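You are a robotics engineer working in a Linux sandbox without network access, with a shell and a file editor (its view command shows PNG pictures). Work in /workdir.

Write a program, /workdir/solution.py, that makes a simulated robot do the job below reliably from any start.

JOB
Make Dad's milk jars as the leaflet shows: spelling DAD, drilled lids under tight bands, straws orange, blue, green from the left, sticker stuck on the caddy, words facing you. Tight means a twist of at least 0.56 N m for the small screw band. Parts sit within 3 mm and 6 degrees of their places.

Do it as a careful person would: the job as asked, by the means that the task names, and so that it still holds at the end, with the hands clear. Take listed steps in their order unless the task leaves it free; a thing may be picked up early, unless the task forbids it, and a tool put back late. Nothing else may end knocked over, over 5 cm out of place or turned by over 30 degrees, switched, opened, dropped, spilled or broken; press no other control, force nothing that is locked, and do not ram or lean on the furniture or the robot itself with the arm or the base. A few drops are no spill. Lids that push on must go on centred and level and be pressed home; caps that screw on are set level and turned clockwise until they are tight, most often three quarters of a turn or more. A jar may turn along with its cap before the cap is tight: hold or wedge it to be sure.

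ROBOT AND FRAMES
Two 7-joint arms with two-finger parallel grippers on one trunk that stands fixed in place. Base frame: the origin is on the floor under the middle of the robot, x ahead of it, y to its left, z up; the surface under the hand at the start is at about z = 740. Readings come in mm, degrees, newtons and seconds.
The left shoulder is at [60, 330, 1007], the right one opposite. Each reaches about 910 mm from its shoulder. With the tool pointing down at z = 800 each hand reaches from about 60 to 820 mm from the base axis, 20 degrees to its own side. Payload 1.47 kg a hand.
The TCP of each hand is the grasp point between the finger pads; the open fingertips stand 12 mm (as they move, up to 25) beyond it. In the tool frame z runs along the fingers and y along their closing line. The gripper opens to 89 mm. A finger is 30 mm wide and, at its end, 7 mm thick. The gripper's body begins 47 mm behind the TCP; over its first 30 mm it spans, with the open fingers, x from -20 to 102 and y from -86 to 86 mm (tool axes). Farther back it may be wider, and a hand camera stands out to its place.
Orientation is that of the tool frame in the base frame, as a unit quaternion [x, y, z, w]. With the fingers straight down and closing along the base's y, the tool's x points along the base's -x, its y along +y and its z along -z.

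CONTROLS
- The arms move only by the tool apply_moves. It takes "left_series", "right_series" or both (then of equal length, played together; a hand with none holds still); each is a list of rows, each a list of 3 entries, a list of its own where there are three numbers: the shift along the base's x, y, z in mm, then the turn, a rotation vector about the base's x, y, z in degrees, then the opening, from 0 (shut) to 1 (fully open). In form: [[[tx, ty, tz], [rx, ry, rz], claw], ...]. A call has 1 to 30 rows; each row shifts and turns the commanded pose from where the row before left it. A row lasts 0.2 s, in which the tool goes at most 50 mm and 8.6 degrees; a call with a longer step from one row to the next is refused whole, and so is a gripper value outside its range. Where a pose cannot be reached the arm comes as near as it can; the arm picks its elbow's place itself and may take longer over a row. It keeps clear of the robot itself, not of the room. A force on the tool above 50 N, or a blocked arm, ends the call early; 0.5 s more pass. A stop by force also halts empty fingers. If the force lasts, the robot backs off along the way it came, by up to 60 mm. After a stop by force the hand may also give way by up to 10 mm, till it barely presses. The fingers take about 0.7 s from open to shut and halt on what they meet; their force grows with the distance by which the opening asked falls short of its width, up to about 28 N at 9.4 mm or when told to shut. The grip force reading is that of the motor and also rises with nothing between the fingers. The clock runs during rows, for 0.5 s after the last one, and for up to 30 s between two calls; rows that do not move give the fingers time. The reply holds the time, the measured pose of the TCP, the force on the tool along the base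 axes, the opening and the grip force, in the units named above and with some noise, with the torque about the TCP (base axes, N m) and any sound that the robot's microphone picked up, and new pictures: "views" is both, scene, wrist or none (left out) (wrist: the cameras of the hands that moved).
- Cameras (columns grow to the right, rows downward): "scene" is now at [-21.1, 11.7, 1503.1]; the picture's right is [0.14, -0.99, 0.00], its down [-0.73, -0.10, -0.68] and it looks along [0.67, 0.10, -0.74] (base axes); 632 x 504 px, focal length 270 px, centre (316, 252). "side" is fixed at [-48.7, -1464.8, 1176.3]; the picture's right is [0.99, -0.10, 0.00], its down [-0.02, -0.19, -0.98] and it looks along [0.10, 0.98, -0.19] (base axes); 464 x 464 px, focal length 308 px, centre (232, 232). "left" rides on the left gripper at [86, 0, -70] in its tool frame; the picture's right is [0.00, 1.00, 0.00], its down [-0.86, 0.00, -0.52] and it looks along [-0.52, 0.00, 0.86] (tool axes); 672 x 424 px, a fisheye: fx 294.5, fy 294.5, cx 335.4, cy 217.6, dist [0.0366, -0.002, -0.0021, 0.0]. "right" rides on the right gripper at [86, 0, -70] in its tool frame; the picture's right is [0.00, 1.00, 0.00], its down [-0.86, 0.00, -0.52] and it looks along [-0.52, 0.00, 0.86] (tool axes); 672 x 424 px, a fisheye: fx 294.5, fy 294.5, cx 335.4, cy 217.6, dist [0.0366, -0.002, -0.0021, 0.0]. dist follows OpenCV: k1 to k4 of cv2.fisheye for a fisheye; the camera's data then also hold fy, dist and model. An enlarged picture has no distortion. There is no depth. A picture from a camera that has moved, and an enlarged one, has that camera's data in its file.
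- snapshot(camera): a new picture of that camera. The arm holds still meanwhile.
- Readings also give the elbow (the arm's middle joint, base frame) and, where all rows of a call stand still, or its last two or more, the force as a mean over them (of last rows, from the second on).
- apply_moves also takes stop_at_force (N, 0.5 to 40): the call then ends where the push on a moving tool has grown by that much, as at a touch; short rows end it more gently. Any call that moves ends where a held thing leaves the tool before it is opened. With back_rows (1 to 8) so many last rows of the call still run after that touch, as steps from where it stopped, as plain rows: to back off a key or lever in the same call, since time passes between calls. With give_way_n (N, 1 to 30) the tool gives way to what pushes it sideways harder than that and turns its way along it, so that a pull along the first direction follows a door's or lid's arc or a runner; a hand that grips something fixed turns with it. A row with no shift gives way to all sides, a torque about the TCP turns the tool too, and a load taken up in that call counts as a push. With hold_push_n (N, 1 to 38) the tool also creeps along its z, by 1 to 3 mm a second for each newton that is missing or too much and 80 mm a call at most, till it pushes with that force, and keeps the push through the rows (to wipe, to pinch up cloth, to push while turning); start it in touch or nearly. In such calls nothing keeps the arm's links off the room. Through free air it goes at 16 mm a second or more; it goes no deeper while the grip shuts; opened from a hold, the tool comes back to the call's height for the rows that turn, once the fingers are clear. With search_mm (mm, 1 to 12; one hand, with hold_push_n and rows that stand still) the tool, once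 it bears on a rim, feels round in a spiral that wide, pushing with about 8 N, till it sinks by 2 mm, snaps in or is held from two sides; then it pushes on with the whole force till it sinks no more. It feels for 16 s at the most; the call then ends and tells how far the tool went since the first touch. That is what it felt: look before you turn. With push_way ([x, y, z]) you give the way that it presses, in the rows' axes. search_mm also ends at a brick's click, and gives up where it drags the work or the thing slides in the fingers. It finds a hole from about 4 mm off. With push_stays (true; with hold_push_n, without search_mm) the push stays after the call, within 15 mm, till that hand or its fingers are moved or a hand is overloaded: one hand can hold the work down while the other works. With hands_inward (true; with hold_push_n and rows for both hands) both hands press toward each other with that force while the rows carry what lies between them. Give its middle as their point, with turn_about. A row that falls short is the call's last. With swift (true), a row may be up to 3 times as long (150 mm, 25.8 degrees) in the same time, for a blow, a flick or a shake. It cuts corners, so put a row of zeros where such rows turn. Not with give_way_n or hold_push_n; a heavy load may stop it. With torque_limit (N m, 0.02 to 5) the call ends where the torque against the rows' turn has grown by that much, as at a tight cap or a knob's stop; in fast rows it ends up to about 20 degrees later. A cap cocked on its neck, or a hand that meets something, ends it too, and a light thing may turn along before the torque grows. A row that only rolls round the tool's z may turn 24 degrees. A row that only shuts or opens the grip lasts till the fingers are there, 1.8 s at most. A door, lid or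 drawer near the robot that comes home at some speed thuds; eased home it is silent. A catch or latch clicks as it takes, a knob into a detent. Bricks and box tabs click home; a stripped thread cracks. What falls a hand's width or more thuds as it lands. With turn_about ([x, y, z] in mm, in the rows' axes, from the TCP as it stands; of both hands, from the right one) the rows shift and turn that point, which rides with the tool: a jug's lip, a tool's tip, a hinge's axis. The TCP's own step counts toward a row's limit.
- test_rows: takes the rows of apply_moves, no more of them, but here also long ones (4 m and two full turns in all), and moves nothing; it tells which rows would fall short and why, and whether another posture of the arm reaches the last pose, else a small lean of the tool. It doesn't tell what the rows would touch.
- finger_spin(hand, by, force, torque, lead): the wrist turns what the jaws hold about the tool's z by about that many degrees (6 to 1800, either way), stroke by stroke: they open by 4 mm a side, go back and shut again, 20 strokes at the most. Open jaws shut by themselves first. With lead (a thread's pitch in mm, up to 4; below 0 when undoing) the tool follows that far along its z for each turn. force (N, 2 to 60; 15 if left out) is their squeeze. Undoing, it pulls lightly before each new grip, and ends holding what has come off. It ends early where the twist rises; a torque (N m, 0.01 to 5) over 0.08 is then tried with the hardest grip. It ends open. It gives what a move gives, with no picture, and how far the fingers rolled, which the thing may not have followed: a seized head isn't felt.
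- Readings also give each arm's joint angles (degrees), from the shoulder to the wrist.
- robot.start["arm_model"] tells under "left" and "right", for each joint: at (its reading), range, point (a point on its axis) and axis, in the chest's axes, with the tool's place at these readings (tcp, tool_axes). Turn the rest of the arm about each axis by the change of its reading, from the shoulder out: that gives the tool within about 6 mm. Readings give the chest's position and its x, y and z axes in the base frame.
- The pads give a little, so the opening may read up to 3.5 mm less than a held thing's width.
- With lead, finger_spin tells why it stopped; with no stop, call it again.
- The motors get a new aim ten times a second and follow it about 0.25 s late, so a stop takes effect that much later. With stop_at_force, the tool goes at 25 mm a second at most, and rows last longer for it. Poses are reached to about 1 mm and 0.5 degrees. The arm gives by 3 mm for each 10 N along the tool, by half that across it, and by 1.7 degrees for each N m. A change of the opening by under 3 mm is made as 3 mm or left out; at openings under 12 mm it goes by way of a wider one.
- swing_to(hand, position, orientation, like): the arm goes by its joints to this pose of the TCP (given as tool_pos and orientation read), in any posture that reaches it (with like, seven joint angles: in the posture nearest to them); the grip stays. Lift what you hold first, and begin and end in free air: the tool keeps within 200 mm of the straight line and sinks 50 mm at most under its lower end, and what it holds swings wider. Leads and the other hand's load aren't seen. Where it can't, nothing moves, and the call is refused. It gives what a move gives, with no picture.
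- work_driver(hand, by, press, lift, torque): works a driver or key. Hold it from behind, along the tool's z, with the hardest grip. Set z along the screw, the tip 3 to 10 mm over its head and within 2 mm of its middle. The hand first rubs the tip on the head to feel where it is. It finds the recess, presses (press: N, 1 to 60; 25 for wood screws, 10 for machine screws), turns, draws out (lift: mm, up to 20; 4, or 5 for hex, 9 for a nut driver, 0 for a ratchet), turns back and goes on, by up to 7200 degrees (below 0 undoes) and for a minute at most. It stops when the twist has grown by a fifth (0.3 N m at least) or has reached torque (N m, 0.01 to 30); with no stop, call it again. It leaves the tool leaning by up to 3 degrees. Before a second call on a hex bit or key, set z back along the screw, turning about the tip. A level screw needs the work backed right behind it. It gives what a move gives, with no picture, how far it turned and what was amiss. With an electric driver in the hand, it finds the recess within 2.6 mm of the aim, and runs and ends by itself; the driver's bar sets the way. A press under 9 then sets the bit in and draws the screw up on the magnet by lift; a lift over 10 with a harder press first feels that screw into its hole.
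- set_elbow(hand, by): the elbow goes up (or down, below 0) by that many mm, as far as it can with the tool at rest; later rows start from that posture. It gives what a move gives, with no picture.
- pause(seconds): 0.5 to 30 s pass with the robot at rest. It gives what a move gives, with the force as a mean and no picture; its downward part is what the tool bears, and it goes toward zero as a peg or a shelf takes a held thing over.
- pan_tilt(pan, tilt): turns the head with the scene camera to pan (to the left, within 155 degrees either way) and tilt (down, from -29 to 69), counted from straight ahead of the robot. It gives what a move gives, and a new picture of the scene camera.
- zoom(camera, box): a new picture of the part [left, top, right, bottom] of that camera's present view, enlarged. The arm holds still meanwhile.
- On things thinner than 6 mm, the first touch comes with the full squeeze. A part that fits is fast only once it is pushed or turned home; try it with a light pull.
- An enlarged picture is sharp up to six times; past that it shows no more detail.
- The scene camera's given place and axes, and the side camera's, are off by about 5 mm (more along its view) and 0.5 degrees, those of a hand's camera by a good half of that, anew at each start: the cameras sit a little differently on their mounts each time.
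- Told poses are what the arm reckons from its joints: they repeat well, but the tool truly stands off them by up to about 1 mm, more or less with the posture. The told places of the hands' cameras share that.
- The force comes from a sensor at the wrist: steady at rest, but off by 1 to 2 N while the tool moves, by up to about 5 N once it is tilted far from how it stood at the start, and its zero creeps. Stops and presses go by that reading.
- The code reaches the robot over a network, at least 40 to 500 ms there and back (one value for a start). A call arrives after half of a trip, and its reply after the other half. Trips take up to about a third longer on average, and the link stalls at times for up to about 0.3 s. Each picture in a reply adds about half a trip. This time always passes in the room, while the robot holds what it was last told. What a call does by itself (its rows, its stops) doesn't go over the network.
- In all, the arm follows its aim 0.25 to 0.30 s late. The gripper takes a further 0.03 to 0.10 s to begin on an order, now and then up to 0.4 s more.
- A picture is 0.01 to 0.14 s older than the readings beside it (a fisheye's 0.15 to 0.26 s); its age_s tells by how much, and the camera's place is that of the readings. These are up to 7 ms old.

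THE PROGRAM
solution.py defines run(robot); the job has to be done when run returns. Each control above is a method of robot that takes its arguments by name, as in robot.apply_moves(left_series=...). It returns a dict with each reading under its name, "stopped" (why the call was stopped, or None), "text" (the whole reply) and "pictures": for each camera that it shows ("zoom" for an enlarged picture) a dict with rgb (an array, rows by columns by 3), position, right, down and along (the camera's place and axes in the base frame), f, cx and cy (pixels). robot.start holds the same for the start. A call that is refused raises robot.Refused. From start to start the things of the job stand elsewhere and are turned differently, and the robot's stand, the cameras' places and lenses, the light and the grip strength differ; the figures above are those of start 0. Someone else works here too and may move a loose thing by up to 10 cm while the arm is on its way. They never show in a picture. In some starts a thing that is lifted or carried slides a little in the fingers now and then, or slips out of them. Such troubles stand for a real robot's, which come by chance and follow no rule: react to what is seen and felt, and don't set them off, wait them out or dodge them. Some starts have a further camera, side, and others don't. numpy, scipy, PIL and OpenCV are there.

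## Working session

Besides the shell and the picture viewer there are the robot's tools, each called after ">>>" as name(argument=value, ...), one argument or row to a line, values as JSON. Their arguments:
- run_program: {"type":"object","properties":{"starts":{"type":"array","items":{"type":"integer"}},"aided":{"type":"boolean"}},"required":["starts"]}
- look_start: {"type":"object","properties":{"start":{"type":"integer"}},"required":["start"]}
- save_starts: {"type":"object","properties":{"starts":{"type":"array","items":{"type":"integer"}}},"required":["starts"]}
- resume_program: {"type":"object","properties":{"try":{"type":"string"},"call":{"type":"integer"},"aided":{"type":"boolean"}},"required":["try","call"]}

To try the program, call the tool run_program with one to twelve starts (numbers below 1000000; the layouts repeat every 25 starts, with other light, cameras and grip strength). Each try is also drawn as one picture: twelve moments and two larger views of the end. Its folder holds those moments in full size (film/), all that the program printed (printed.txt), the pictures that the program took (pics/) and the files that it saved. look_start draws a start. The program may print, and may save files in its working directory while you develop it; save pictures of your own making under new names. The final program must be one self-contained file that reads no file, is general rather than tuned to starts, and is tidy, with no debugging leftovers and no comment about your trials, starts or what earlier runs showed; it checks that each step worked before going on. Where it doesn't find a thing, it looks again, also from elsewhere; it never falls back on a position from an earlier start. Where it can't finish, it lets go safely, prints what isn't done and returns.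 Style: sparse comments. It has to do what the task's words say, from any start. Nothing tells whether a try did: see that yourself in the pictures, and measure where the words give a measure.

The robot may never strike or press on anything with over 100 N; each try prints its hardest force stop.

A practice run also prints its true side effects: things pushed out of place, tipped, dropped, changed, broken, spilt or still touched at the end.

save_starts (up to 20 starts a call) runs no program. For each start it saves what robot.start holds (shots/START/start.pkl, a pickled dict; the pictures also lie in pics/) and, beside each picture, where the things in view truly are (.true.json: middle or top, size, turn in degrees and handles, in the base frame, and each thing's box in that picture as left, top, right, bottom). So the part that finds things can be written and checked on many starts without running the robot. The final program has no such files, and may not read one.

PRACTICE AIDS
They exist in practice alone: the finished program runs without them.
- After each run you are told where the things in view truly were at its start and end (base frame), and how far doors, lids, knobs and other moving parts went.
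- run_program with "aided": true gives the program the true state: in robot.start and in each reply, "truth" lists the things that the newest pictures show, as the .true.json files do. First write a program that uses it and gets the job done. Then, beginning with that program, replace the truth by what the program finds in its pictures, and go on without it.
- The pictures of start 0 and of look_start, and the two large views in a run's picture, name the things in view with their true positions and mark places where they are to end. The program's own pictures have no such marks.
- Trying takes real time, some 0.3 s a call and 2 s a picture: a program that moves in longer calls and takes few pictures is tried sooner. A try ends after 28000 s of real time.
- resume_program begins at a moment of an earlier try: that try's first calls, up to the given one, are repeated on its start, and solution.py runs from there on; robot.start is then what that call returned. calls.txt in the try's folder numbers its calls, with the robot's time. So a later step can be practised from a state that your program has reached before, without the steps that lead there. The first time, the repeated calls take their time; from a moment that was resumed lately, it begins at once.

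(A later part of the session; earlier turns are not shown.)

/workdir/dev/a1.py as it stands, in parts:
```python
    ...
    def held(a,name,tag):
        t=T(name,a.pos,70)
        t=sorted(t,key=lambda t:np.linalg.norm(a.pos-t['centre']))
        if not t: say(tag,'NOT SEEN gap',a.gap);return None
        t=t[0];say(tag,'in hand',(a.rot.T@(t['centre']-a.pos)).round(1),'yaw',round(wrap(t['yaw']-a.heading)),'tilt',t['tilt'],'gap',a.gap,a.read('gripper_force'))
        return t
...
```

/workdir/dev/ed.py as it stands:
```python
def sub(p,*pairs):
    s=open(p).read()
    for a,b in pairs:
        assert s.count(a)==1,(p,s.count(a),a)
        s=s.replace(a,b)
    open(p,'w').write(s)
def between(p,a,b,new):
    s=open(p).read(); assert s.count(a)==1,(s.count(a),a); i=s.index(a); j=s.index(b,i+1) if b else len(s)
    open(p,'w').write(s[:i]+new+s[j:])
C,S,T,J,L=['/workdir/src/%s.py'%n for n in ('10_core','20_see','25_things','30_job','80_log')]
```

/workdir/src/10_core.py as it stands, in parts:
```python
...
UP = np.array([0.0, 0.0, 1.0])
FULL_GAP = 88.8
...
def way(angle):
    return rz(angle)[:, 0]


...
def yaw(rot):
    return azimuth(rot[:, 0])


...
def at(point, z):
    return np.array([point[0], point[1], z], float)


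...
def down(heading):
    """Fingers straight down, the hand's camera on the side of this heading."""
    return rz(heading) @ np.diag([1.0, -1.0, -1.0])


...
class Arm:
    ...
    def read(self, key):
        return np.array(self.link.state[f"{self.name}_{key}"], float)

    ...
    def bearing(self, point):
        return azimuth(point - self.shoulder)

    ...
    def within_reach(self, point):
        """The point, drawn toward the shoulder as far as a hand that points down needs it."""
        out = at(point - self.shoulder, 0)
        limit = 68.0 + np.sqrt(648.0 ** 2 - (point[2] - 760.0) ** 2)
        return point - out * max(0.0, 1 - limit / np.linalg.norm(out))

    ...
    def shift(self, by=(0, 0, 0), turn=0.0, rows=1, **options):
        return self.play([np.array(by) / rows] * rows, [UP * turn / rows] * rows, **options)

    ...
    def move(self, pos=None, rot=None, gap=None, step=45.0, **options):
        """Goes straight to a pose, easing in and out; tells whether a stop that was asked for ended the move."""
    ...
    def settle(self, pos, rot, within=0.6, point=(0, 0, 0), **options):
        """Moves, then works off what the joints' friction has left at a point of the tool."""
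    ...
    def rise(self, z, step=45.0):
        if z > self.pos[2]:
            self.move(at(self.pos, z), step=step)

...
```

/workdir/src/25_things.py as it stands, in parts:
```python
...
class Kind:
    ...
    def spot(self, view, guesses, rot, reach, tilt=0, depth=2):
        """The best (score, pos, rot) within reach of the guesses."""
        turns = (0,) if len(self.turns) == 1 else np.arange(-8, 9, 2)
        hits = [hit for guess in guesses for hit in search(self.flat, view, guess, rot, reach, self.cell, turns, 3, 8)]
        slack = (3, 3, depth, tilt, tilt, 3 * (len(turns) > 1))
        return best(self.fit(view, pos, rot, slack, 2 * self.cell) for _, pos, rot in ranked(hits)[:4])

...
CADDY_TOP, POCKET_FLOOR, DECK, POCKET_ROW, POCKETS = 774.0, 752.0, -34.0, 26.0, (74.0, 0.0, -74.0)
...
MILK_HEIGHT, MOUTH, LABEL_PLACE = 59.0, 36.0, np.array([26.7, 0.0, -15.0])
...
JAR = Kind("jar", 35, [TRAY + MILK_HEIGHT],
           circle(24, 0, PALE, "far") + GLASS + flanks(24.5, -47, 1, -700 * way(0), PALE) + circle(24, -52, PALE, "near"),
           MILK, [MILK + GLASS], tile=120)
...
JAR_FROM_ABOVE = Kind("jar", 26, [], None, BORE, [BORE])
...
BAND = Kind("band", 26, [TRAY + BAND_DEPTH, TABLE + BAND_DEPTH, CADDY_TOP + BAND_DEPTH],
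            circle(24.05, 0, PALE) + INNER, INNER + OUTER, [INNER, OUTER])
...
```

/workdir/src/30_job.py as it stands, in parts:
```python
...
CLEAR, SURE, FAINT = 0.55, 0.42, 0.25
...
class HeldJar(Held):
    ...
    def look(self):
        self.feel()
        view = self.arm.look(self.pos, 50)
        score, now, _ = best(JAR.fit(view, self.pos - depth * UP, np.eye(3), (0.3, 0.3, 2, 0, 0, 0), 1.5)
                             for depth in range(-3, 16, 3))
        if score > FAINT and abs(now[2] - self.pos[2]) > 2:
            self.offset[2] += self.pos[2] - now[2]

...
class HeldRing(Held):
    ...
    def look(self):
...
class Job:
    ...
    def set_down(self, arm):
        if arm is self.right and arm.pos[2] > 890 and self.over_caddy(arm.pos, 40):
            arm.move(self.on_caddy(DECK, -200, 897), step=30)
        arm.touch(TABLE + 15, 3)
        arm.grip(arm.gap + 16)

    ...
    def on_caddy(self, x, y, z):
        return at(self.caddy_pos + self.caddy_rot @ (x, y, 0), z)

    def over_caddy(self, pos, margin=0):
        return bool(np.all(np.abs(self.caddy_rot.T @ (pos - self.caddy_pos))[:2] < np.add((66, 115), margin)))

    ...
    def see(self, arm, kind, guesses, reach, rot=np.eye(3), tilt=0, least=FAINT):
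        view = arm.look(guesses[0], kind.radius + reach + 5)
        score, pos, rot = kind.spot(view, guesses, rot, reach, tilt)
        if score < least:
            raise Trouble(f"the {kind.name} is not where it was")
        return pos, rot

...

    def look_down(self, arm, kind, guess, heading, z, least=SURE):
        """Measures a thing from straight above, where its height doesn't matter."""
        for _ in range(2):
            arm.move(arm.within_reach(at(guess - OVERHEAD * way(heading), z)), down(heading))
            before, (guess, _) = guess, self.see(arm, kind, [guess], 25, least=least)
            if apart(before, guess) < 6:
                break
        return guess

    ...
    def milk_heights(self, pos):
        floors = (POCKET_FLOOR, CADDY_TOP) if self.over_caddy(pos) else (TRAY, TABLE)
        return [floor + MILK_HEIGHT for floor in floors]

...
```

```bash
cd /workdir; sed -n 400,760p src/30_job.py; cat src/80_log.py; cat mk.sh; cat dev/inj.py; cat rs.py
```

```text
        left.settle(stop - 22 * behind[:, 2] - 4 * behind[:, 0], behind)
        left.move(stop - 4 * behind[:, 0], step=4, stop_at_force=3)
        left.move(stop + 1.5 * behind[:, 0], step=0.5, stop_at_force=1)
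        left.shift(-1.2 * behind[:, 0], rows=3)

        right.opening, right.kept = 6, None
        right.shift(2 * UP, rows=2)
        right.shift(rows=3)
        right.shift(-15 * right.rot[:, 2], rows=15)
        right.shift(-6 * self.caddy_rot[:, 0], rows=3)
        left.shift(-6 * behind[:, 0], rows=2)
        left.shift(-20 * behind[:, 2], rows=2)
        left.move(self.on_caddy(30, 60, 930), down(0))
        right.move(right.pos + (0, 0, 30))
        right.move(self.on_caddy(10, -130, 925))
        right.park()

    def press_sticker(self):
        left = self.left
        if self.tries:
            self.visit_caddy(left)
        heading = yaw(self.caddy_rot)
        left.move(self.on_caddy(DECK, 0, 820), down(heading), gap=0)
        for y in (0, 28, -28):
            left.move(self.on_caddy(DECK, y, 806))
            if not left.touch(790, 3, 3):
                raise Trouble("the caddy's deck is not under the fingers")
            left.press(25, 0.25)
            left.let_up()
        left.move(self.on_caddy(0, 0, 900), gap=FULL_GAP)
        self.confirm_caddy(left)
        place = self.on_caddy(DECK, 0, CADDY_TOP + 0.5)
        pos, rot = self.see(left, STICKER, [place], 15, self.caddy_rot @ rz(-90))
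        if apart(pos, place) > 3 or angle_between(rot[:, 1], self.caddy_rot[:, 0]) > 6:
            self.faults.append(f"the sticker is stuck {apart(pos, place):.0f} mm off its place")

    def milk_heights(self, pos):
        floors = (POCKET_FLOOR, CADDY_TOP) if self.over_caddy(pos) else (TRAY, TABLE)
        return [floor + MILK_HEIGHT for floor in floors]

    def examine_jar(self, pos, _):
        """Goes round a jar till its label shows; gives its place, its frame and its pocket."""
        arm = self.left
        if arm.pos[2] > 950 or apart(arm.pos, pos) > 150:
            arm.rise(900)
            arm.swing(arm.within_reach(at(pos - 40 * way(0), 960)), down(arm.bearing(pos) + 150))
        for turn in (160, 70, -20, -110, 115, 25, -65, -155):
            heading = arm.bearing(pos) + turn
            arm.move(arm.within_reach(at(pos + 15 * way(heading), 885)), down(heading), gap=FULL_GAP)
            view = arm.look(pos, 85)
            score, seen, _ = JAR.spot(view, [at(pos, z) for z in self.milk_heights(pos)], np.eye(3), 50)
            pos = seen if score > CLEAR else self.look_down(arm, JAR_FROM_ABOVE, at(pos, seen[2]), heading, 885)
            if any(apart(pos, self.on_caddy(POCKET_ROW, y, 0)) < 30 for y in self.filled):
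                break
            score, letter, rot = read_label(view, pos)
            free = [y for y in POCKETS[::-1] if WORD[y] == letter and y not in self.filled]
            if score > CLEAR and free and abs(wrap(yaw(rot) - azimuth(view.origin - pos))) < 47:
                others = [np.abs(rot.T @ (lead[1] - pos))[:2] for lead in self.leads[JAR]]
                if self.tries < 2 and any(np.all(other < (100, 55)) for other in others):
                    raise Trouble("another jar stands in the fingers' way")
                return pos, rot, free[0]
        raise Trouble("no jar with a label that is wanted")

    def jar_at(self, y, heading):
        return self.look_down(self.left, JAR_FROM_ABOVE, self.on_caddy(POCKET_ROW, y, MILK_TOP), heading, 890)

    def next_jar(self):
        """A failed try may have left its jar at the pocket."""
        if self.tries:
            self.visit_caddy(self.left)
        if self.filling is not None:
            y, self.filling = self.filling, None
            with contextlib.suppress(Trouble):
                return self.jar_at(y, yaw(self.caddy_rot) + 90), self.caddy_rot @ rz(180), y
        return self.find(self.left, JAR, self.examine_jar)

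    def place_jar(self):
        arm = self.left
        pos, rot, y = self.next_jar()
        front = yaw(self.caddy_rot) + 180
        side = arm.easier_side(pos, yaw(rot), self.on_caddy(POCKET_ROW, y, 0), front)
        pos = self.look_down(arm, JAR_FROM_ABOVE, pos, yaw(rot) + side, 885)
        pos[2] = min(self.milk_heights(pos), key=lambda z: abs(z - pos[2]))
        arm.settle(at(pos, 875), down(yaw(rot) + side), gap=69)
        self.confirm(arm, JAR, pos)
        if arm.touch(pos[2] + 11, 5):
            raise Trouble("the fingers met the jar")
        jar = self.held = HeldJar(arm, JAR, pos, 54.3)

        # The jar goes low over the table and the deck, so that a slip does no harm.
        low, hover = max(pos[2], TRAY + MILK_HEIGHT + 8) + 10, CADDY_TOP + MILK_HEIGHT + 8
        beside, before = self.on_caddy(LANE, 190, hover), self.on_caddy(LANE, y, hover)
        clear = np.array([min(pos[0], 440.0), max(pos[1], beside[1]), 0])
        if any(self.over_caddy(point, 36) for point in np.linspace(pos, clear, 20)):
            low = max(low, hover)
        jar.bring(at(pos, low), yaw(rot) + side, 2)
        if not self.over_caddy(pos):
            jar.carry(at(clear, low), yaw(rot) + side)
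            jar.carry(at(beside, low), front + side)
            jar.carry(beside, front + side)
        jar.carry(before, front + side)
        self.filling = y
        try:
            self.confirm_caddy(arm, SURE)
            heading = yaw(self.caddy_rot) + 180 + side
            jar.carry(self.on_caddy(POCKET_ROW, y, hover), heading)
            jar.seat(self.on_caddy(POCKET_ROW, y, CADDY_TOP + MILK_HEIGHT), heading, CADDY_TOP - POCKET_FLOOR, 0.8)
        except Trouble:
            for point in (at(jar.pos, hover), before, beside):
                jar.carry(point, front + side)
            raise
        arm.grip(70)
        arm.rise(890)
        if apart(self.jar_at(y, heading), self.on_caddy(POCKET_ROW, y, 0)) > 5:
            raise Trouble("the jar doesn't stand in its pocket")
        self.filled.append(y)
        self.filling = None
        if len(self.filled) == len(POCKETS):
            arm.park()

    def fetch(self, kind, width, reach_down):
        """Takes a lid or a band and brings it beside the jars."""
        arm = self.right
        heading = (90, 90, 135, -135, 160)[self.tries]

        def examine(pos, _):
            if arm.pos[2] > 950:
                arm.swing(arm.within_reach(at(pos - 50 * way(0), 930)), down(heading))
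            arm.move(arm.within_reach(at(pos - 35 * way(heading), 890)), down(heading), gap=FULL_GAP)
            pos, _ = self.see(arm, kind, [at(pos, z) for z in kind.heights], 40, least=CLEAR)
            pos = self.look_down(arm, kind, pos, heading, 890 if self.over_caddy(pos, 100) else 809)
            return at(pos, min(kind.heights, key=lambda z: abs(z - pos[2])))

        pos = self.find(arm, kind, examine)
        held = self.take(kind, pos, heading, width, reach_down)
        arm.rise(arm.pos[2] + 20, step=10)
        arm.rise(822)
        if not self.over_caddy(pos, 100):
            arm.move(self.on_caddy(POCKET_ROW, -200, arm.pos[2]), down(90), step=30)
        held.feel()
        return held

    def retake(self, kind, width, reach_down, y, heights):
        """Grips a lid or a band that a failed try has left on its jar, if there is one."""
        arm = self.right
        if arm.pos[2] > 950:
            arm.swing(self.on_caddy(POCKET_ROW, y - OVERHEAD, 930), down(90))
        try:
            pos = self.look_down(arm, kind, self.on_caddy(POCKET_ROW, y, np.mean(heights)), 90, 897, CLEAR)
        except Trouble:
            return None
        return self.take(kind, at(pos, np.clip(pos[2], *heights)), 90, width, reach_down)

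    def take(self, kind, pos, heading, width, reach_down):
        """The fingertips go this far under the top; for a lid that lies flat, they feel their way down."""
        arm = self.right
        flat = pos[2] - LID_DEPTH in (TABLE, TRAY, CADDY_TOP)
        grip = pos + (tip_length(width + 14) - LID_DEPTH if flat else tip_length(width) - reach_down) * UP
        arm.settle(grip + 25 * UP, down(heading), 0.5, gap=width + 14)
        if arm.touch(grip[2] - 5 * flat, 3, 2 if flat else 4):
            if arm.pos[2] > grip[2] + 2:
                raise Trouble(f"the fingers met something beside the {kind.name}")
            arm.shift(2.6 * UP)
        self.held = HeldRing(arm, kind, pos, width)
        return self.held

    def place_lid(self, y):
        arm = self.right
        lid = None
        if self.tries:
            self.visit_caddy(arm)
            lid = self.retake(LID, 46.8, 4, y, (LID_TOP, LID_TOP))
        lid = lid or self.fetch(LID, 46.8, 5)
        arm.rise(897)
        milk = self.look_down(arm, JAR_FROM_ABOVE, self.on_caddy(POCKET_ROW, y, MILK_TOP), 90, 897)
        for _ in range(3):
            lid.look()
            lid.bring(at(milk, LID_TOP + 8), 90)
            lid.lower(LID_TOP - 5, 2)
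            arm.grip(62)
            self.held = None
            arm.rise(890)
            pos = self.look_down(arm, LID, at(milk, LID_TOP), 90, 897)
            if apart(pos, milk) < 1.1:
                return
            lid = self.take(LID, at(pos, LID_TOP), 90, 46.8, 4)
            arm.rise(arm.pos[2] + 10, step=5)
        raise Trouble("the lid doesn't sit on the middle of its jar")

    def steady_caddy(self):
        """The left hand leans on the caddy's corner, so that it doesn't turn with a band."""
        if self.steadied:
            return
        arm = self.left
        self.visit_caddy(arm)
        slanted = leaning(yaw(self.caddy_rot) - 85, 55, 90)
        corner = self.on_caddy(-48, 101, CADDY_TOP + 6) - tip_length(0) * slanted[:, 2]
        arm.move(corner + (0, 150, 130), down(5), gap=0)
        arm.move(corner + (0, 100, 80), slanted)
        arm.settle(corner + 12 * UP, slanted, 1)
        if not arm.touch(corner[2] - 12, 2, 3):
            raise Trouble("the left hand missed the caddy")
        arm.press(26, 0.25, push_stays=True)
        self.steadied = True

    def place_band(self, y):
        arm = self.right
        self.steady_caddy()
        self.turned = 0.0
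        band = self.tries and self.retake(BAND, 51.2, 10.7, y, (LID_TOP + 4, LID_TOP + BAND_DEPTH))
        if band:
            # A band that has caught the thread lifts its jar.
            arm.rise(arm.pos[2] + 8, step=4)
            if band.weight() > 1.2:
                band.lower(LID_TOP, 3)
                return
        band = band or self.fetch(BAND, 51.2, 10.7)
        arm.rise(897)
        lid = self.look_down(arm, LID, self.on_caddy(POCKET_ROW, y, LID_TOP), 90, 897)
        band.seat(at(lid, LID_TOP + BAND_DEPTH), 90, 7.5, 0.4)

    def tighten(self, y):
        arm = self.right
        if self.tries:
            self.steady_caddy()
            band = self.retake(BAND, 51.2, 10.7, y, (LID_TOP, LID_TOP + 8))
            if band is None:
                raise Trouble("the band doesn't show on its jar")
            band.lower(LID_TOP - 2, 3)
        try:
            rolled, twist = arm.spin(720, 0.8)
            self.turned += rolled
            if twist and self.turned < 200:
                self.turned -= arm.spin(-self.turned - 30, 0.8)[0]
                raise Trouble("the band jammed on its thread")
            if twist < TIGHT:
                raise Trouble("the band isn't tight")
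            # The jar turns with the band as far as its pocket lets it: then back to the middle of its play.
            slack = arm.read("torque")[2]
            arm.grip(0)
            for _ in range(14):
                arm.shift(turn=-1.5)
                if arm.read("torque")[2] - slack > 0.3:
                    break
            arm.shift(turn=7.2, rows=2)
        finally:
            arm.grip(66)
            self.held = None
        arm.rise(900)

    def leave_caddy(self):
        if self.steadied:
            self.let_go()
        self.visit_caddy(self.right)
        self.right.park()

    def take_straw(self, colour):
        """Draws a straw from its holder and keeps where its lower end is in the tool's frame."""
        arm = self.left
        slanted = leaning(-45, 15, 180)
        to_tips = tip_length(7) * slanted[:, 2]
        for eye in (None, None, arm):
            arm.park()
            score, top = best(search_straw(view, at(middle, 900), 115, colour, 240, 2.0)
                              for view, middle in self.overview(eye))
            if score > 0.13:
                break
        else:
            raise Trouble(f"no {colour} straw was found")
        arm.swing(at(top - 140 * way(0), 990), down(135))
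        views = []
        for offset in (25 * way(135) + 55 * way(225), 10 * way(135)):
            arm.move(top + offset + 16 * UP - to_tips, slanted, gap=FULL_GAP)
            views.append(arm.look(top - 50 * UP, 85))
            score, top = search_straw(views[-1], top, 115, colour, 45, 1.0)
            if score < 0.13:
                raise Trouble(f"the {colour} straw is not where it was")
        score, grip, axis = straw_axis(views, top - 20 * UP, -85, 10)
        if score < SURE or apart(grip, top) > 15:
            raise Trouble(f"the {colour} straw doesn't show clearly")
        arm.settle(grip + 32 * UP - to_tips, slanted, 1, gap=30)
        if arm.move(grip - to_tips, step=5, stop_at_force=3) or abs(arm.grip(0) - 6.8) > 2:
            arm.grip(30)
            raise Trouble(f"the fingers missed the {colour} straw")
        arm.kept = arm.rot.T @ (grip - (STRAW_LENGTH - 20) * axis - arm.pos)
        arm.move(arm.pos + 45 * axis, step=10)
        arm.move(arm.pos + (-90, 0, 60), step=25)

    def place_straw(self, y):
        arm = self.left
        if self.tries:
            self.leave_caddy()
            if arm.kept is None and self.straw_stands(y):
                return
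        if arm.kept is None:
            self.take_straw(STRAWS[y])
        slanted = leaning(-80, 15, 180)
        hole = self.on_caddy(POCKET_ROW, y, LID_TOP)
        arm.move(self.on_caddy(POCKET_ROW, 200, LID_TOP + 25) - slanted @ arm.kept, slanted, step=30)
        arm.move(hole + 22 * UP - slanted @ arm.kept, step=30)
        for _ in range(8):
            hole, place, axis = self.sight_straw(hole)
            turn = turning(axis, UP)
            arm.settle(hole + turn @ (arm.pos - place), turn @ arm.rot, 0.4, arm.rot.T @ (place - arm.pos))
            if apart(hole, place) < 1.5 and angle_between(axis, UP) < 1.5:
                above = arm.pos
                if not (arm.touch(above[2] - 14, 1.5) or arm.touch(above[2] - 32, 1.5, 1.5)):
                    break
                arm.move(above)
        else:
            raise Trouble("the straw doesn't go into the hole")
        if not arm.touch(above[2] - 104, 1.5):
            arm.touch(above[2] - 126, 1.5, 1.5)
        arm.kept = None
        arm.grip(30)
        arm.rise(arm.pos[2] + 45)
        if not self.straw_stands(y):
            raise Trouble("the straw doesn't stand in its jar")

    def sight_straw(self, hole):
        """The hole, where the straw points at its height and the straw's direction, as the hand and the head see them."""
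        if not self.left.holding:
            raise Trouble("the straw is not in the hand")
        views = [self.left.look(hole + 30 * UP, 60), self.head.look(hole + 45 * UP, 85)]
        for view in views:
            score, seen, _ = SHUT_TOP.spot(view, [hole + UP], np.eye(3), 25, depth=0)
            if score < FAINT:
                raise Trouble("the lid's hole doesn't show")
            _, seen, _ = fit(HOLE, [view], seen - UP, np.eye(3), (0.5, 0.5, 0, 0, 0, 0), 0.5)
            if view is views[0]:
                hole = seen
            view.origin += hole - seen
        score, place, axis = straw_axis(views, hole, 28, 95)
        if score < SURE:
            raise Trouble("the straw doesn't show in the hand")
        return hole, place, axis

    def straw_stands(self, y):
        top = self.on_caddy(POCKET_ROW, y, STRAW_TOP)
        return search_straw(self.head.look(top - 30 * UP, 85), top, 40, STRAWS[y], 20, 1.0)[0] > 0.15

    def inspect(self):
        self.left.park()
        self.right.park()
        for y in POCKETS:
            if not self.straw_stands(y):
                self.faults.append(f"the {STRAWS[y]} straw doesn't stand in its jar")


def run(robot):
    job = Job(robot)
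    steps = list(job.steps())
    while steps and job.attempt(*steps[0]):
        steps.pop(0)
    if steps:
        job.let_go(for_good=True)
    for undone in job.faults + [name for name, _ in steps]:
        print("Not done:", undone)


# ================= DEV ONLY
import json, time, os, sys, pickle, base64
np.set_printoptions(precision=2, suppress=True, linewidth=200)
class Dev:
    n = 0; peeks = 0; tag = ''; truth = []; t0 = time.time(); step = ''; job = None; h = 'left'
def say(*a):
    with open('say.txt', 'a') as f: print('#%d %ds' % (Dev.n, time.time() - Dev.t0), *a, file=f)
def where():
    f = sys._getframe(2); out = []
    while f:
        if f.f_code.co_qualname.startswith(('Job.', 'Held')) and f.f_code.co_name not in ('attempt', 'find'): out.append(f.f_code.co_name)
        f = f.f_back
    return '.'.join(out[::-1])
_call = Link.call
def _logged(self, control, **k):
    Dev.n += 1
    try: r = _call(self, control, **k)
    except Trouble as t: say('REFUSED', t); Dev.n -= 1; raise
    s = self.state; h = Dev.h = Dev.h if control == 'pause' else 'left' if 'left_series' in k or 'left' in (k.get('hand'), k.get('camera')) else 'right'
    if r.get('stopped') or 'stop_at_force' in k or 'hold_push_n' in k or control == 'finger_spin':
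        say('  ', where(), h, s[h + '_tool_pos'], 'F', s[h + '_contact_force'], 'T', s[h + '_torque'], 'gap', s[h + '_finger_gap'], (r.get('stopped') or '')[:70])
    with open('moves.txt', 'a') as f:
        rows = k.get(h + '_series')
        what = ('n%d d%s r%s g%.1f' % (len(rows), np.sum([x[0] for x in rows], 0), np.sum([x[1] for x in rows], 0), rows[-1][2] * FULL_GAP)) if rows else ''
        opts = {a: b for a, b in k.items() if not a.endswith('_series') and a not in ('like', 'orientation', 'box', 'push_way')}
        print('#%d %.1f' % (Dev.n, s['time']), where(), control, h[0], what, opts or '', *(() if r.get('pictures') else ('->', s[h + '_tool_pos'], 'F', s[h + '_contact_force'], 'T', s[h + '_torque'], 'g', s[h + '_finger_gap'], 'j', np.round(s[h + '_joint angles']).astype(int), (r.get('stopped') or '')[:90])), file=f)
    if any(where().endswith(t) for t in PEEK) and not r.get('pictures'):
        Dev.n += 1; Dev.peeks += 0
        q = self.robot.zoom(camera='scene', box=Dev.job.head.whole.box(at(Dev.job.caddy_pos, 800), 150))
        with open('log.jsonl', 'a') as f: f.write(json.dumps(dict(n=Dev.n, tag='peek', step=Dev.step, cam='scene', name='zoom', truth=q.get('truth', []), time=s['time'], lens={}, state={k: v for k, v in s.items() if k.startswith(('left', 'right'))})) + '\n')
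        with open('moves.txt', 'a') as f: print('      PEEK', [(t['name'][-7:], ts(t)) for t in q.get('truth', []) if apart(t['centre'], Dev.job.caddy_pos) < 130], file=f)
    if control == 'finger_spin' or 'search_mm' in k: say(r['text'].split('\n')[-3:])
    for l in r.get('text', '').split('\n'):
        if any(w in l for w in ('sound', 'heard', 'thud', 'click', 'crack')): say('SOUND', l)
    if r.get('pictures'):
        Dev.truth = r.get('truth', [])
        with open('log.jsonl', 'a') as f:
            f.write(json.dumps(dict(n=Dev.n, tag=where(), step=Dev.step, cam=k.get('camera', 'scene'), name=list(r['pictures'])[0], truth=Dev.truth, time=s['time'],
                lens={a.name: a.lens_error.tolist() for a in (Dev.job.left, Dev.job.right)} if Dev.job else {},
                state={k: v for k, v in s.items() if k.startswith(('left', 'right'))})) + '\n')
    return r
Link.call = _logged
def T(name, near, r=60):
    return sorted([t for t in Dev.truth if name in t['name'] and apart(t['centre'], near) < r], key=lambda t: np.linalg.norm(np.subtract(t['centre'], near)))
def ts(t): return 'true %s yaw %d tilt %d z %s' % (t['centre'][:2], t['yaw'], t['tilt'], t['foot_top_z'])
_spot = Kind.spot
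def _spot2(self, view, guesses, rot, reach, *a, **k):
    s, p, R = _spot(self, view, guesses, rot, reach, *a, **k)
    t = T({'jar': 'mason', 'lid': 'drilled', 'lid under its band': 'drilled'}.get(self.name, self.name), p)
    say(where(), self.name, '%.2f' % s, p, 'yaw %.1f tilt %.1f' % (yaw(R), angle_between(R[:, 2], UP)), ts(t[0]) if t else '')
    return s, p, R
Kind.spot = _spot2
def _wrap(name):
    f = globals()[name]
    def g(*a, **k):
        r = f(*a, **k); say(where(), name, *[('%.2f' % x if isinstance(x, float) else 'yaw %.1f' % yaw(x) if np.ndim(x) == 2 else x) for x in r]); return r
    globals()[name] = g
for _n in ('read_label', 'search_straw', 'straw_axis', 'find_fingers'): _wrap(_n)
_hls = {c: c.look for c in (HeldJar, HeldRing)}
def _hl2(self):
    a = self.offset.copy(); _hls[type(self)](self); t = T({'jar': 'mason', 'lid': 'drilled'}.get(self.kind.name, self.kind.name), self.pos)
    say(where(), 'held', self.kind.name, self.offset, 'slide', self.offset - a, 'tilt %.1f' % angle_between(self.frame[:, 2], -UP), 'pos', self.pos, ts(t[0]) if t else '')
HeldJar.look = HeldRing.look = _hl2
_sv = Job.survey
def _sv2(self, kind, *eye):
    h = _sv(self, kind, *eye); say('survey', kind.name, ' '.join('%.2f(%d,%d)' % (s, p[0], p[1]) for s, p, _ in h[:6])); return h
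Job.survey = _sv2
_ti = Trouble.__init__
def _ti2(self, *a): _ti(self, *a); say('TROUBLE', where(), *a)
Trouble.__init__ = _ti2
RESUME = None; PEEK = ()
def run(robot):
    if 'left_tool_pos' not in robot.start: robot.start = robot.pause(seconds=0.5); Dev.n += 1
    Dev.job = job = Job(robot); steps = list(job.steps()); K = {k.name: k for k in (CADDY, STICKER, JAR, LID, BAND)}
    if RESUME:
        st = min(json.loads(RESUME), key=lambda s: abs(s['time'] - robot.start['time'])); steps = steps[[n for n, _ in steps].index(st['step']):]; Dev.n += st['n']
        for a in (job.left, job.right): a.lens_error = np.array(st[a.name][0]); a.opening = st[a.name][1]
        job.caddy_pos, job.caddy_rot = map(np.array, st['caddy']); job.filled = st['filled']; job.turned = st.get('turned', 0); job.steadied = st['steadied']
        job.leads = {K[k]: [(s, np.array(p), np.array(r)) for s, p, r in v] for k, v in st['leads'].items()}
    while steps and steps[0][0] != globals().get('UNTIL'):
        Dev.step = steps[0][0]; say('=====', Dev.step, 'time', job.link.state['time'])
        with open('state.jsonl', 'a') as f:
            f.write(json.dumps(dict(step=Dev.step, n=Dev.n - Dev.peeks, t=job.link.state['time'], caddy=[job.caddy_pos.tolist(), job.caddy_rot.tolist()], filled=job.filled, turned=job.turned, steadied=job.steadied,
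                leads={k.name: [(s, p.tolist(), r.tolist()) for s, p, r in v] for k, v in job.leads.items()},
                **{a.name: (a.lens_error.tolist(), a.opening) for a in (job.left, job.right)})) + '\n')
        if not job.attempt(*steps[0]): break
        steps.pop(0)
    say('END', job.faults, [n for n, _ in steps])
#!/bin/bash
# mk.sh final | dev [extra python line ...]
cd /workdir
cat src/10_core.py src/20_see.py src/25_things.py src/30_job.py > solution.py
if [ "$1" = dev ]; then shift; cat src/80_log.py >> solution.py; for l in "$@"; do echo "$l" >> solution.py; done; fi
python3 -m py_compile solution.py
PLANS = [
 {('laying the sticker','lay_sticker',3):'raise', ('jar 3','place_jar.seat.bring',1):'drop', ('lid 1','place_lid.look_down',1):'drop', ('band 1','place_band.seat.bring',1):'drop', ('the blue straw','place_straw',2):'raise'},
 {('jar 1','place_jar.carry',4):'drop', ('lid 2','place_lid.bring',1):'drop', ('band 2','place_band.seat.bring',2):'drop', ('tightening band 1','tighten',1):'raise', ('the green straw','place_straw',3):'raise'},
 {('jar 2','place_jar.carry',5):'drop', ('lid 3','place_lid.fetch',3):'drop', ('band 3','place_band.seat.lower',1):'raise', ('band 1','place_band.fetch',1):'drop', ('the orange straw','place_straw',6):'drop'}]
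_c2 = Link.call; _cnt = {}
def _inj(self, control, **k):
    r = _c2(self, control, **k)
    if control == 'apply_moves' and Dev.job:
        if not hasattr(Dev, 'plan'): Dev.plan = globals().get('PLAN') or PLANS[int(self.robot.start['pictures']['scene']['rgb'].sum()) % len(PLANS)]; say('PLAN', Dev.plan)
        key = (Dev.step, where()); _cnt[key] = _cnt.get(key, 0) + 1
        act = Dev.plan.get(key + (_cnt[key],))
        if act:
            h = 'left' if 'left_series' in k else 'right'; say('INJECT', act, key, r[h + '_tool_pos'])
            if act == 'raise': getattr(Dev.job, h).arrive(); raise Trouble('injected')
            for g, n in ((r[h + '_finger_gap'] + 10, 4), (0, 5)): r = _c2(self, 'apply_moves', **{h + '_series': [[[0, 0, 0], [0, 0, 0], g / FULL_GAP]] * n})
    return r
Link.call = _inj
#!/usr/bin/env python3
# rs.py RUN:step[,RUN:step] [extra lines] -> dev build that resumes at these steps
import sys,json,subprocess,os
os.chdir('/workdir');R=[]
for spec in sys.argv[1].split(','):
    run,step=spec.split(':')
    st=[s for s in map(json.loads,open('runs/%s/state.jsonl'%run)) if s['step']==step][0]
    calls=[l.split() for l in open('runs/%s/calls.txt'%run)]
    st['time']=float([c for c in calls if c[0]==str(st['n'])][0][1]);R.append(st);print(run,step,'call',st['n'],'time',st['time'],st.get('t'))
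subprocess.run(['./mk.sh','dev',"RESUME=r'''%s'''"%json.dumps(R)]+sys.argv[2:])
```

```bash
cd /workdir; ls runs | tail -12; ls runs/050_*123* | head; d=$(ls -d runs/050_*123*); grep -n -A40 'INJECT drop' $d/say.txt | head -70 | cut -c1-220
```

```text
049_start145
049_start67
049_start68
049_start72
050_start119
050_start123
050_start124
050_start128
050_start131
050_start67
050_start68
050_start72
calls.txt
film
film.png
log.jsonl
moves.txt
pics
printed.txt
say.txt
solution.py
state.jsonl
49:#153 531s INJECT drop ('jar 1', 'place_jar.carry') [381.5, -78.2, 852.5]
50-#156 557s TROUBLE place_jar.carry.weigh the jar has slipped
51-#159 567s    let_go.set_down left [381.4, -78.3, 852.5] F [0.6, -0.1, 0.4] T [0.05, 0.05, 0.02] gap 54.5 stopped in row 4 (left hand): the force on the tool changed by as much
52-#166 581s survey caddy 0.81(427,-8) 0.61(480,-8) 0.60(427,64) 0.57(427,-82) 0.52(607,-322) 0.50(539,-323)
53-#171 590s place_jar.next_jar.visit_caddy.measure_caddy.see caddy 0.85 [427.89  -3.73 773.09] yaw -0.4 tilt 0.0 true [428.0, -4.0] yaw -90 tilt 0 z [740.0, 774.0]
54-#174 594s place_jar.next_jar.visit_caddy.measure_caddy.see caddy 0.83 [428.22  -4.04 773.69] yaw -0.3 tilt 0.0 true [428.0, -4.0] yaw -90 tilt 0 z [740.0, 774.0]
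55-#177 600s place_jar.next_jar.examine_jar jar 0.73 [381.2  -76.48 833.72] yaw 0.0 tilt 0.0 true [382.0, -77.0] yaw -90 tilt 0 z [774.0, 869.0]
56-#177 601s place_jar.next_jar.examine_jar read_label 0.25 A yaw 163.4
57-#180 610s place_jar.next_jar.examine_jar jar 0.59 [383.32 -77.4  833.79] yaw 0.0 tilt 0.0 true [382.0, -77.0] yaw -90 tilt 0 z [774.0, 869.0]
58-#180 611s place_jar.next_jar.examine_jar read_label 0.22 D yaw -29.2
59-#183 619s place_jar.next_jar.examine_jar jar 0.50 [381.98 -79.41 833.35] yaw 0.0 tilt 0.0 true [382.0, -77.0] yaw -90 tilt 0 z [774.0, 869.0]
60-#186 625s place_jar.next_jar.examine_jar.look_down.see jar 0.60 [381.69 -78.68 831.27] yaw 0.0 tilt 0.0 true [382.0, -77.0] yaw -90 tilt 0 z [774.0, 869.0]
61-#186 626s place_jar.next_jar.examine_jar read_label 0.25 D yaw -124.7
62-#189 635s place_jar.next_jar.examine_jar jar 0.48 [377.55 -79.63 836.23] yaw 0.0 tilt 0.0 true [382.0, -77.0] yaw -90 tilt 0 z [774.0, 869.0]
63-#192 640s place_jar.next_jar.examine_jar.look_down.see jar 0.40 [378.95 -78.9  834.05] yaw 0.0 tilt 0.0 true [382.0, -77.0] yaw -90 tilt 0 z [774.0, 869.0]
64-#192 640s TROUBLE place_jar.next_jar.examine_jar.look_down.see the jar is not where it was
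65-#196 651s survey jar 0.63(609,222) 0.59(599,407) 0.58(403,-85)
66-#200 659s place_jar.next_jar.examine_jar jar 0.73 [381.37 -76.45 833.6 ] yaw 0.0 tilt 0.0 true [382.0, -77.0] yaw -90 tilt 0 z [774.0, 869.0]
67-#200 660s place_jar.next_jar.examine_jar read_label 0.29 D yaw 149.8
68-#203 669s place_jar.next_jar.examine_jar jar 0.58 [383.36 -77.54 833.94] yaw 0.0 tilt 0.0 true [382.0, -77.0] yaw -90 tilt 0 z [774.0, 869.0]
69-#203 670s place_jar.next_jar.examine_jar read_label 0.22 D yaw -28.7
70-#206 679s place_jar.next_jar.examine_jar jar 0.50 [381.63 -79.43 833.42] yaw 0.0 tilt 0.0 true [382.0, -77.0] yaw -90 tilt 0 z [774.0, 869.0]
71-#209 685s place_jar.next_jar.examine_jar.look_down.see jar 0.60 [381.58 -78.56 831.2 ] yaw 0.0 tilt 0.0 true [382.0, -77.0] yaw -90 tilt 0 z [774.0, 869.0]
72-#209 685s place_jar.next_jar.examine_jar read_label 0.25 D yaw -124.8
73-#212 694s place_jar.next_jar.examine_jar jar 0.48 [377.77 -79.35 836.  ] yaw 0.0 tilt 0.0 true [382.0, -77.0] yaw -90 tilt 0 z [774.0, 869.0]
74-#215 699s place_jar.next_jar.examine_jar.look_down.see jar 0.40 [378.93 -78.84 834.3 ] yaw 0.0 tilt 0.0 true [382.0, -77.0] yaw -90 tilt 0 z [774.0, 869.0]
75-#215 699s TROUBLE place_jar.next_jar.examine_jar.look_down.see the jar is not where it was
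76-#220 712s place_jar.next_jar.examine_jar jar 0.70 [603.47 412.93 805.59] yaw 0.0 tilt 0.0 true [605.0, 413.0] yaw -90 tilt 0 z [746.0, 841.0]
77-#220 713s place_jar.next_jar.examine_jar read_label 0.78 D yaw 179.8
78-#224 730s place_jar.look_down.see jar 0.68 [604.54 411.47 805.46] yaw 0.0 tilt 0.0 true [605.0, 413.0] yaw -90 tilt 0 z [746.0, 841.0]
79-#229 739s place_jar.confirm.see jar 0.70 [604.21 411.   805.56] yaw 0.0 tilt 0.0 true [605.0, 413.0] yaw -90 tilt 0 z [746.0, 841.0]
80-#230 743s    place_jar left [604.1, 411.0, 816.1] F [0.4, -0.3, -0.1] T [0.05, 0.07, 0.01] gap 68.8 
81-#235 770s    place_jar.carry left [439.1, 411.3, 834.8] F [0.3, 0.0, -2.4] T [0.01, 0.05, 0.01] gap 54.5 
82-#237 775s place_jar.carry held jar [-0.38 -0.   15.93] slide [0.   0.   4.63] tilt 0.3 pos [439.23 411.65 818.87] true [439.0, 413.0] yaw -90 tilt 1 z [760.0, 855.0]
83-#238 796s    place_jar.carry left [383.7, 185.3, 839.1] F [0.4, -0.2, -2.4] T [0.03, 0.07, 0.01] gap 54.5 
84-#240 801s place_jar.carry held jar [-0.38 -0.   15.93] slide [0. 0. 0.] tilt 0.3 pos [383.79 185.83 823.17] true [384.0, 187.0] yaw -90 tilt 0 z [764.0, 859.0]
85-#241 805s    place_jar.carry left [383.5, 185.9, 857.0] F [0.4, -0.2, -2.4] T [0.04, 0.06, 0.01] gap 54.5 
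86-#243 809s place_jar.carry held jar [-0.38 -0.   15.93] slide [0. 0. 0.] tilt 0.3 pos [383.49 186.23 840.87] true [384.0, 188.0] yaw -90 tilt 0 z [782.0, 877.0]
87-#244 852s    place_jar.carry left [381.8, -77.6, 855.9] F [0.3, -0.3, -2.5] T [0.04, 0.06, 0.02] gap 54.5 
88-#246 876s place_jar.carry held jar [-0.38 -0.   15.93] slide [0. 0. 0.] tilt 0.3 pos [381.76 -76.99 840.38] true [382.0, -75.0] yaw -90 tilt 1 z [781.0, 877.0]
89-#247 883s place_jar.confirm_caddy.confirm.see caddy 0.65 [427.23  -4.19 773.75] yaw -0.4 tilt 0.0 true [428.0, -4.0] yaw -90 tilt 0 z [740.0, 774.0]
```

```bash
cd /workdir; d=runs/050_start128; n=$(grep -n 'INJECT drop' $d/say.txt | cut -d: -f1 | tail -1); grep -n INJECT $d/say.txt; tail -n +$n $d/say.txt | head -90 | cut -c1-230
```

```text
72:#209 731s INJECT drop ('jar 2', 'place_jar.carry') [456.7, 71.2, 851.4]
142:#447 1230s INJECT drop ('lid 3', 'place_lid.fetch') [453.6, -201.8, 821.9]
#447 1230s INJECT drop ('lid 3', 'place_lid.fetch') [453.6, -201.8, 821.9]
#449 1234s TROUBLE place_lid.fetch.feel the lid is not in the hand
#457 1245s survey caddy 0.68(433,-5) 0.52(439,-79) 0.51(721,-303) 0.50(536,-59) 0.50(557,-235) 0.49(672,-192)
#462 1252s place_lid.visit_caddy.measure_caddy.see caddy 0.60 [430.77  -3.75 776.03] yaw -0.7 tilt 0.0 true [429.0, -4.0] yaw -91 tilt 0 z [740.0, 774.0]
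#465 1254s place_lid.visit_caddy.measure_caddy.see caddy 0.53 [430.82  -3.68 776.22] yaw -0.8 tilt 0.0 true [429.0, -4.0] yaw -91 tilt 0 z [740.0, 774.0]
#468 1258s place_lid.retake.look_down.see lid 0.13 [448.95 -77.2  847.92] yaw 0.0 tilt 0.0 
#468 1258s TROUBLE place_lid.retake.look_down.see the lid is not where it was
#471 1261s place_lid.fetch.examine.see lid 0.84 [ 449.12 -205.03  743.61] yaw 0.0 tilt 0.0 true [448.0, -205.0] yaw -91 tilt 0 z [740.0, 743.0]
#474 1263s place_lid.fetch.examine.look_down.see lid 0.91 [ 449.33 -205.08  744.6 ] yaw 0.0 tilt 0.0 true [448.0, -205.0] yaw -91 tilt 0 z [740.0, 743.0]
#482 1273s    place_lid.fetch.take right [449.2, -204.8, 767.5] F [0.1, -0.9, 0.5] T [0.1, 0.02, -0.01] gap 60.9 stopped in row 16 (right hand): the force on the tool changed by as mu
#482 1273s TROUBLE place_lid.fetch.take the fingers met something beside the lid
#490 1287s survey caddy 0.67(433,-5) 0.63(483,-5) 0.52(439,-79) 0.50(721,-303) 0.50(557,-235) 0.50(536,-59)
#495 1293s place_lid.visit_caddy.measure_caddy.see caddy 0.60 [430.78  -3.85 776.17] yaw -0.7 tilt 0.0 true [429.0, -4.0] yaw -91 tilt 0 z [740.0, 774.0]
#498 1295s place_lid.visit_caddy.measure_caddy.see caddy 0.54 [430.98  -3.91 775.95] yaw -0.8 tilt 0.0 true [429.0, -4.0] yaw -91 tilt 0 z [740.0, 774.0]
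#501 1299s place_lid.retake.look_down.see lid 0.06 [461.67 -77.85 847.53] yaw 0.0 tilt 0.0 
#501 1299s TROUBLE place_lid.retake.look_down.see the lid is not where it was
#505 1304s survey lid 0.91(446,-201) 0.58(462,75) 0.58(462,-85) 0.57(755,-182) 0.56(761,-280) 0.56(414,13)
#509 1310s place_lid.fetch.examine.see lid 0.82 [ 449.02 -204.29  743.78] yaw 0.0 tilt 0.0 true [448.0, -205.0] yaw -91 tilt 0 z [740.0, 743.0]
#512 1313s place_lid.fetch.examine.look_down.see lid 0.91 [ 448.93 -204.01  744.57] yaw 0.0 tilt 0.0 true [448.0, -205.0] yaw -91 tilt 0 z [740.0, 743.0]
#520 1322s    place_lid.fetch.take right [448.9, -203.8, 761.1] F [-0.5, 0.1, 0.7] T [0.01, -0.06, 0.0] gap 60.9 stopped in row 19 (right hand): the force on the tool changed by as mu
#523 1326s    place_lid.fetch.take.__init__.__init__ right [450.5, -203.0, 767.5] F [0.0, 0.1, 0.3] T [-0.01, 0.0, 0.0] gap 0.0 stopped in row 1 (right hand): the held thing left the tool; the comma
#523 1326s TROUBLE place_lid.fetch.take.__init__.__init__.feel the lid is not in the hand
#531 1339s survey caddy 0.67(433,-5) 0.53(442,-76) 0.50(721,-303) 0.50(557,-235) 0.50(536,-59) 0.49(660,-192)
#536 1346s place_lid.visit_caddy.measure_caddy.see caddy 0.60 [430.63  -3.87 776.21] yaw -0.7 tilt 0.0 true [429.0, -4.0] yaw -91 tilt 0 z [740.0, 774.0]
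#539 1349s place_lid.visit_caddy.measure_caddy.see caddy 0.54 [430.66  -3.77 776.24] yaw -0.8 tilt 0.0 true [429.0, -4.0] yaw -91 tilt 0 z [740.0, 774.0]
#542 1352s place_lid.retake.look_down.see lid 0.28 [458.68 -60.22 847.65] yaw 0.0 tilt 0.0 true [455.0, -4.0] yaw -90 tilt 0 z [846.0, 849.0]
#542 1352s TROUBLE place_lid.retake.look_down.see the lid is not where it was
#546 1357s survey lid 0.91(459,-189) 0.59(754,-185) 0.58(463,76) 0.57(462,-85) 0.57(412,13) 0.56(755,-369)
#550 1363s place_lid.fetch.examine.see lid 0.87 [ 461.53 -191.9   744.29] yaw 0.0 tilt 0.0 true [461.0, -193.0] yaw -90 tilt 0 z [740.0, 743.0]
#553 1366s place_lid.fetch.examine.look_down.see lid 0.92 [ 461.72 -191.81  744.55] yaw 0.0 tilt 0.0 true [461.0, -193.0] yaw -90 tilt 0 z [740.0, 743.0]
#560 1375s    place_lid.fetch.take right [461.5, -191.6, 761.0] F [0.4, -0.3, 1.1] T [0.04, 0.04, 0.0] gap 60.9 stopped in row 19 (right hand): the force on the tool changed by as mu
#565 1382s place_lid.fetch.take.__init__ lid 0.77 [ 461.17 -191.82  743.57] yaw 0.0 tilt 0.0 true [461.0, -192.0] yaw -90 tilt 0 z [740.0, 743.0]
#568 1390s    place_lid right [461.0, -192.8, 891.2] F [0.0, -0.1, 0.3] T [0.01, 0.01, -0.01] gap 0.0 stopped in row 3 (right hand): the held thing left the tool; the comma
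#568 1390s TROUBLE place_lid the right hand was stopped: stopped in row 3 (right hand): the held thing left the tool; the commanded pose is now the measured one
#576 1401s survey caddy 0.68(433,-5) 0.52(439,-79) 0.51(721,-303) 0.50(557,-235) 0.50(536,-59) 0.50(672,-192)
#581 1408s place_lid.visit_caddy.measure_caddy.see caddy 0.60 [430.66  -3.8  776.18] yaw -0.7 tilt 0.0 true [429.0, -4.0] yaw -91 tilt 0 z [740.0, 774.0]
#584 1410s place_lid.visit_caddy.measure_caddy.see caddy 0.54 [430.8   -3.7  776.21] yaw -0.8 tilt 0.0 true [429.0, -4.0] yaw -91 tilt 0 z [740.0, 774.0]
#587 1414s place_lid.retake.look_down.see lid 0.12 [448.82 -77.35 847.94] yaw 0.0 tilt 0.0 
#587 1414s TROUBLE place_lid.retake.look_down.see the lid is not where it was
#590 1419s place_lid.fetch.examine.see lid 0.85 [ 458.54 -190.18  744.33] yaw 0.0 tilt 0.0 true [457.0, -191.0] yaw -85 tilt 0 z [740.0, 743.0]
#593 1421s place_lid.fetch.examine.look_down.see lid 0.91 [ 458.74 -190.2   744.75] yaw 0.0 tilt 0.0 true [457.0, -191.0] yaw -85 tilt 0 z [740.0, 743.0]
#598 1428s    place_lid.fetch.take right [458.6, -189.9, 761.1] F [0.3, -0.1, 0.9] T [-0.02, 0.03, 0.01] gap 60.9 stopped in row 19 (right hand): the force on the tool changed by as mu
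#601 1431s    place_lid.fetch.take.__init__.__init__ right [457.9, -190.4, 764.8] F [-0.3, -0.1, 0.9] T [-0.03, -0.02, -0.01] gap 3.1 stopped in row 1 (right hand): the force on the tool passed its limit 
#601 1431s TROUBLE place_lid.fetch.take.__init__.__init__.feel the lid is not in the hand
#604 1439s    let_go.set_down right [458.1, -190.2, 764.8] F [-0.3, 0.0, 0.4] T [0.01, -0.05, -0.01] gap 2.7 stopped in row 2 (right hand): the force on the tool changed by as muc
#608 1448s END [] ['lid 3', 'band 1', 'tightening band 1', 'band 2', 'tightening band 2', 'band 3', 'tightening band 3', 'letting go of the caddy', 'the green straw', 'the blue straw', 'the orange straw', 'the last look']
```

```bash
cd /workdir; cp -r src src_old5; cat > /tmp/e1.py <<'EOF'
exec(open('/workdir/dev/ed.py').read())
sub(J,
('''        if arm is self.right and arm.pos[2] > 890 and self.over_caddy(arm.pos, 40):
            arm.move(self.on_caddy(DECK, -200, 897), step=30)
''','''        """A lid or a band goes beside the caddy, unless it is at its jar already."""
        at_jar = 872 if self.held and self.held.kind is BAND else 890
        if arm is self.right and arm.pos[2] > at_jar and self.over_caddy(arm.pos, 40):
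            arm.rise(897)
            arm.move(self.on_caddy(DECK, -200, 897), step=30)
'''),
('''    def look_down(self, arm, kind, guess, heading, z, least=SURE):''','''    def look_down(self, arm, kind, guess, heading, z, least=SURE, heights=()):'''),
('''            before, (guess, _) = guess, self.see(arm, kind, [guess], 25, least=least)
''','''            guesses = [guess] + [at(guess, height) for height in heights]
            before, (guess, _) = guess, self.see(arm, kind, guesses, 25, least=least)
'''),
('''        return [floor + MILK_HEIGHT for floor in floors]
''','''        return [floor + MILK_HEIGHT for floor in floors]

    def look_into_jar(self, pos, heading):
        heights = self.milk_heights(pos)
        return self.look_down(self.left, JAR_FROM_ABOVE, pos, heading, max(heights) + 80, heights=heights)
'''),
('''            heading = arm.bearing(pos) + turn
            arm.move(arm.within_reach(at(pos + 15 * way(heading), 885)), down(heading), gap=FULL_GAP)
            view = arm.look(pos, 85)
            score, seen, _ = JAR.spot(view, [at(pos, z) for z in self.milk_heights(pos)], np.eye(3), 50)
            pos = seen if score > CLEAR else self.look_down(arm, JAR_FROM_ABOVE, at(pos, seen[2]), heading, 885)
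''','''            heading, heights = arm.bearing(pos) + turn, self.milk_heights(pos)
            arm.move(arm.within_reach(at(pos + 15 * way(heading), max(heights) + 80)), down(heading), gap=FULL_GAP)
            view = arm.look(pos, 85)
            score, seen, _ = JAR.spot(view, [at(pos, z) for z in heights], np.eye(3), 50)
            pos = seen if score > CLEAR else self.look_into_jar(at(pos, seen[2]), heading)
'''),
('''        pos = self.look_down(arm, JAR_FROM_ABOVE, pos, yaw(rot) + side, 885)
''','''        pos = self.look_into_jar(pos, yaw(rot) + side)
'''),
('''        arm.settle(at(pos, 875), down(yaw(rot) + side), gap=69)
''','''        arm.settle(pos + 70 * UP, down(yaw(rot) + side), gap=69)
'''),
('''            arm.shift(2.6 * UP)
''','''            arm.shift(FLAT * UP) if FLAT else None
'''))
EOF
python3 /tmp/e1.py; grep -n INJECT runs/050_start{67,72,123,128}/say.txt | cut -c1-150; ./rs.py "050_start128:lid 3" "$(cat dev/inj.py)" "PLAN={('lid 3','place_lid.fetch',3):'drop'}" "UNTIL='band 1'" "FLAT=0"
```

```text
runs/050_start67/say.txt:54:#201 742s INJECT drop ('jar 1', 'place_jar.carry') [381.0, 185.6, 852.6]
runs/050_start72/say.txt:72:#216 728s INJECT drop ('jar 2', 'place_jar.carry') [454.7, 70.2, 852.4]
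runs/050_start72/say.txt:139:#434 1153s INJECT drop ('lid 3', 'place_lid.fetch') [449.7, -204.3, 821.6]
runs/050_start72/say.txt:168:#538 1335s INJECT drop ('band 1', 'place_band.fetch') [747.5, -184.4, 792.0]
runs/050_start72/say.txt:211:#706 2047s INJECT raise ('band 3', 'place_band.seat.lower') [452.6, -76.5, 874.7]
runs/050_start123/say.txt:49:#153 531s INJECT drop ('jar 1', 'place_jar.carry') [381.5, -78.2, 852.5]
runs/050_start128/say.txt:72:#209 731s INJECT drop ('jar 2', 'place_jar.carry') [456.7, 71.2, 851.4]
runs/050_start128/say.txt:142:#447 1230s INJECT drop ('lid 3', 'place_lid.fetch') [453.6, -201.8, 821.9]
050_start128 lid 3 call 426 time 662.1 661.9
```

```bash
cd /workdir; cat > /tmp/e2.py <<'EOF'
exec(open('/workdir/dev/ed.py').read())
sub(J,
('''
    def look_into_jar(self, pos, heading):
        heights = self.milk_heights(pos)
        return self.look_down(self.left, JAR_FROM_ABOVE, pos, heading, max(heights) + 80, heights=heights)
''',''),
('''            pos = seen if score > CLEAR else self.look_into_jar(at(pos, seen[2]), heading)
''','''            if score < CLEAR:
                seen = self.look_down(arm, JAR_FROM_ABOVE, at(pos, seen[2]), heading, arm.pos[2], heights=heights)
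            pos = seen
'''),
('''        pos = self.look_into_jar(pos, yaw(rot) + side)
''','''        pos = self.look_down(arm, JAR_FROM_ABOVE, pos, yaw(rot) + side, pos[2] + 80)
'''))
EOF
python3 /tmp/e2.py; ./rs.py "050_start128:lid 3" "$(cat dev/inj.py)" "PLAN={('lid 3','place_lid.fetch',3):'drop'}" "UNTIL='band 1'" "FLAT=0"
```

```text
050_start128 lid 3 call 426 time 662.1 661.9
```

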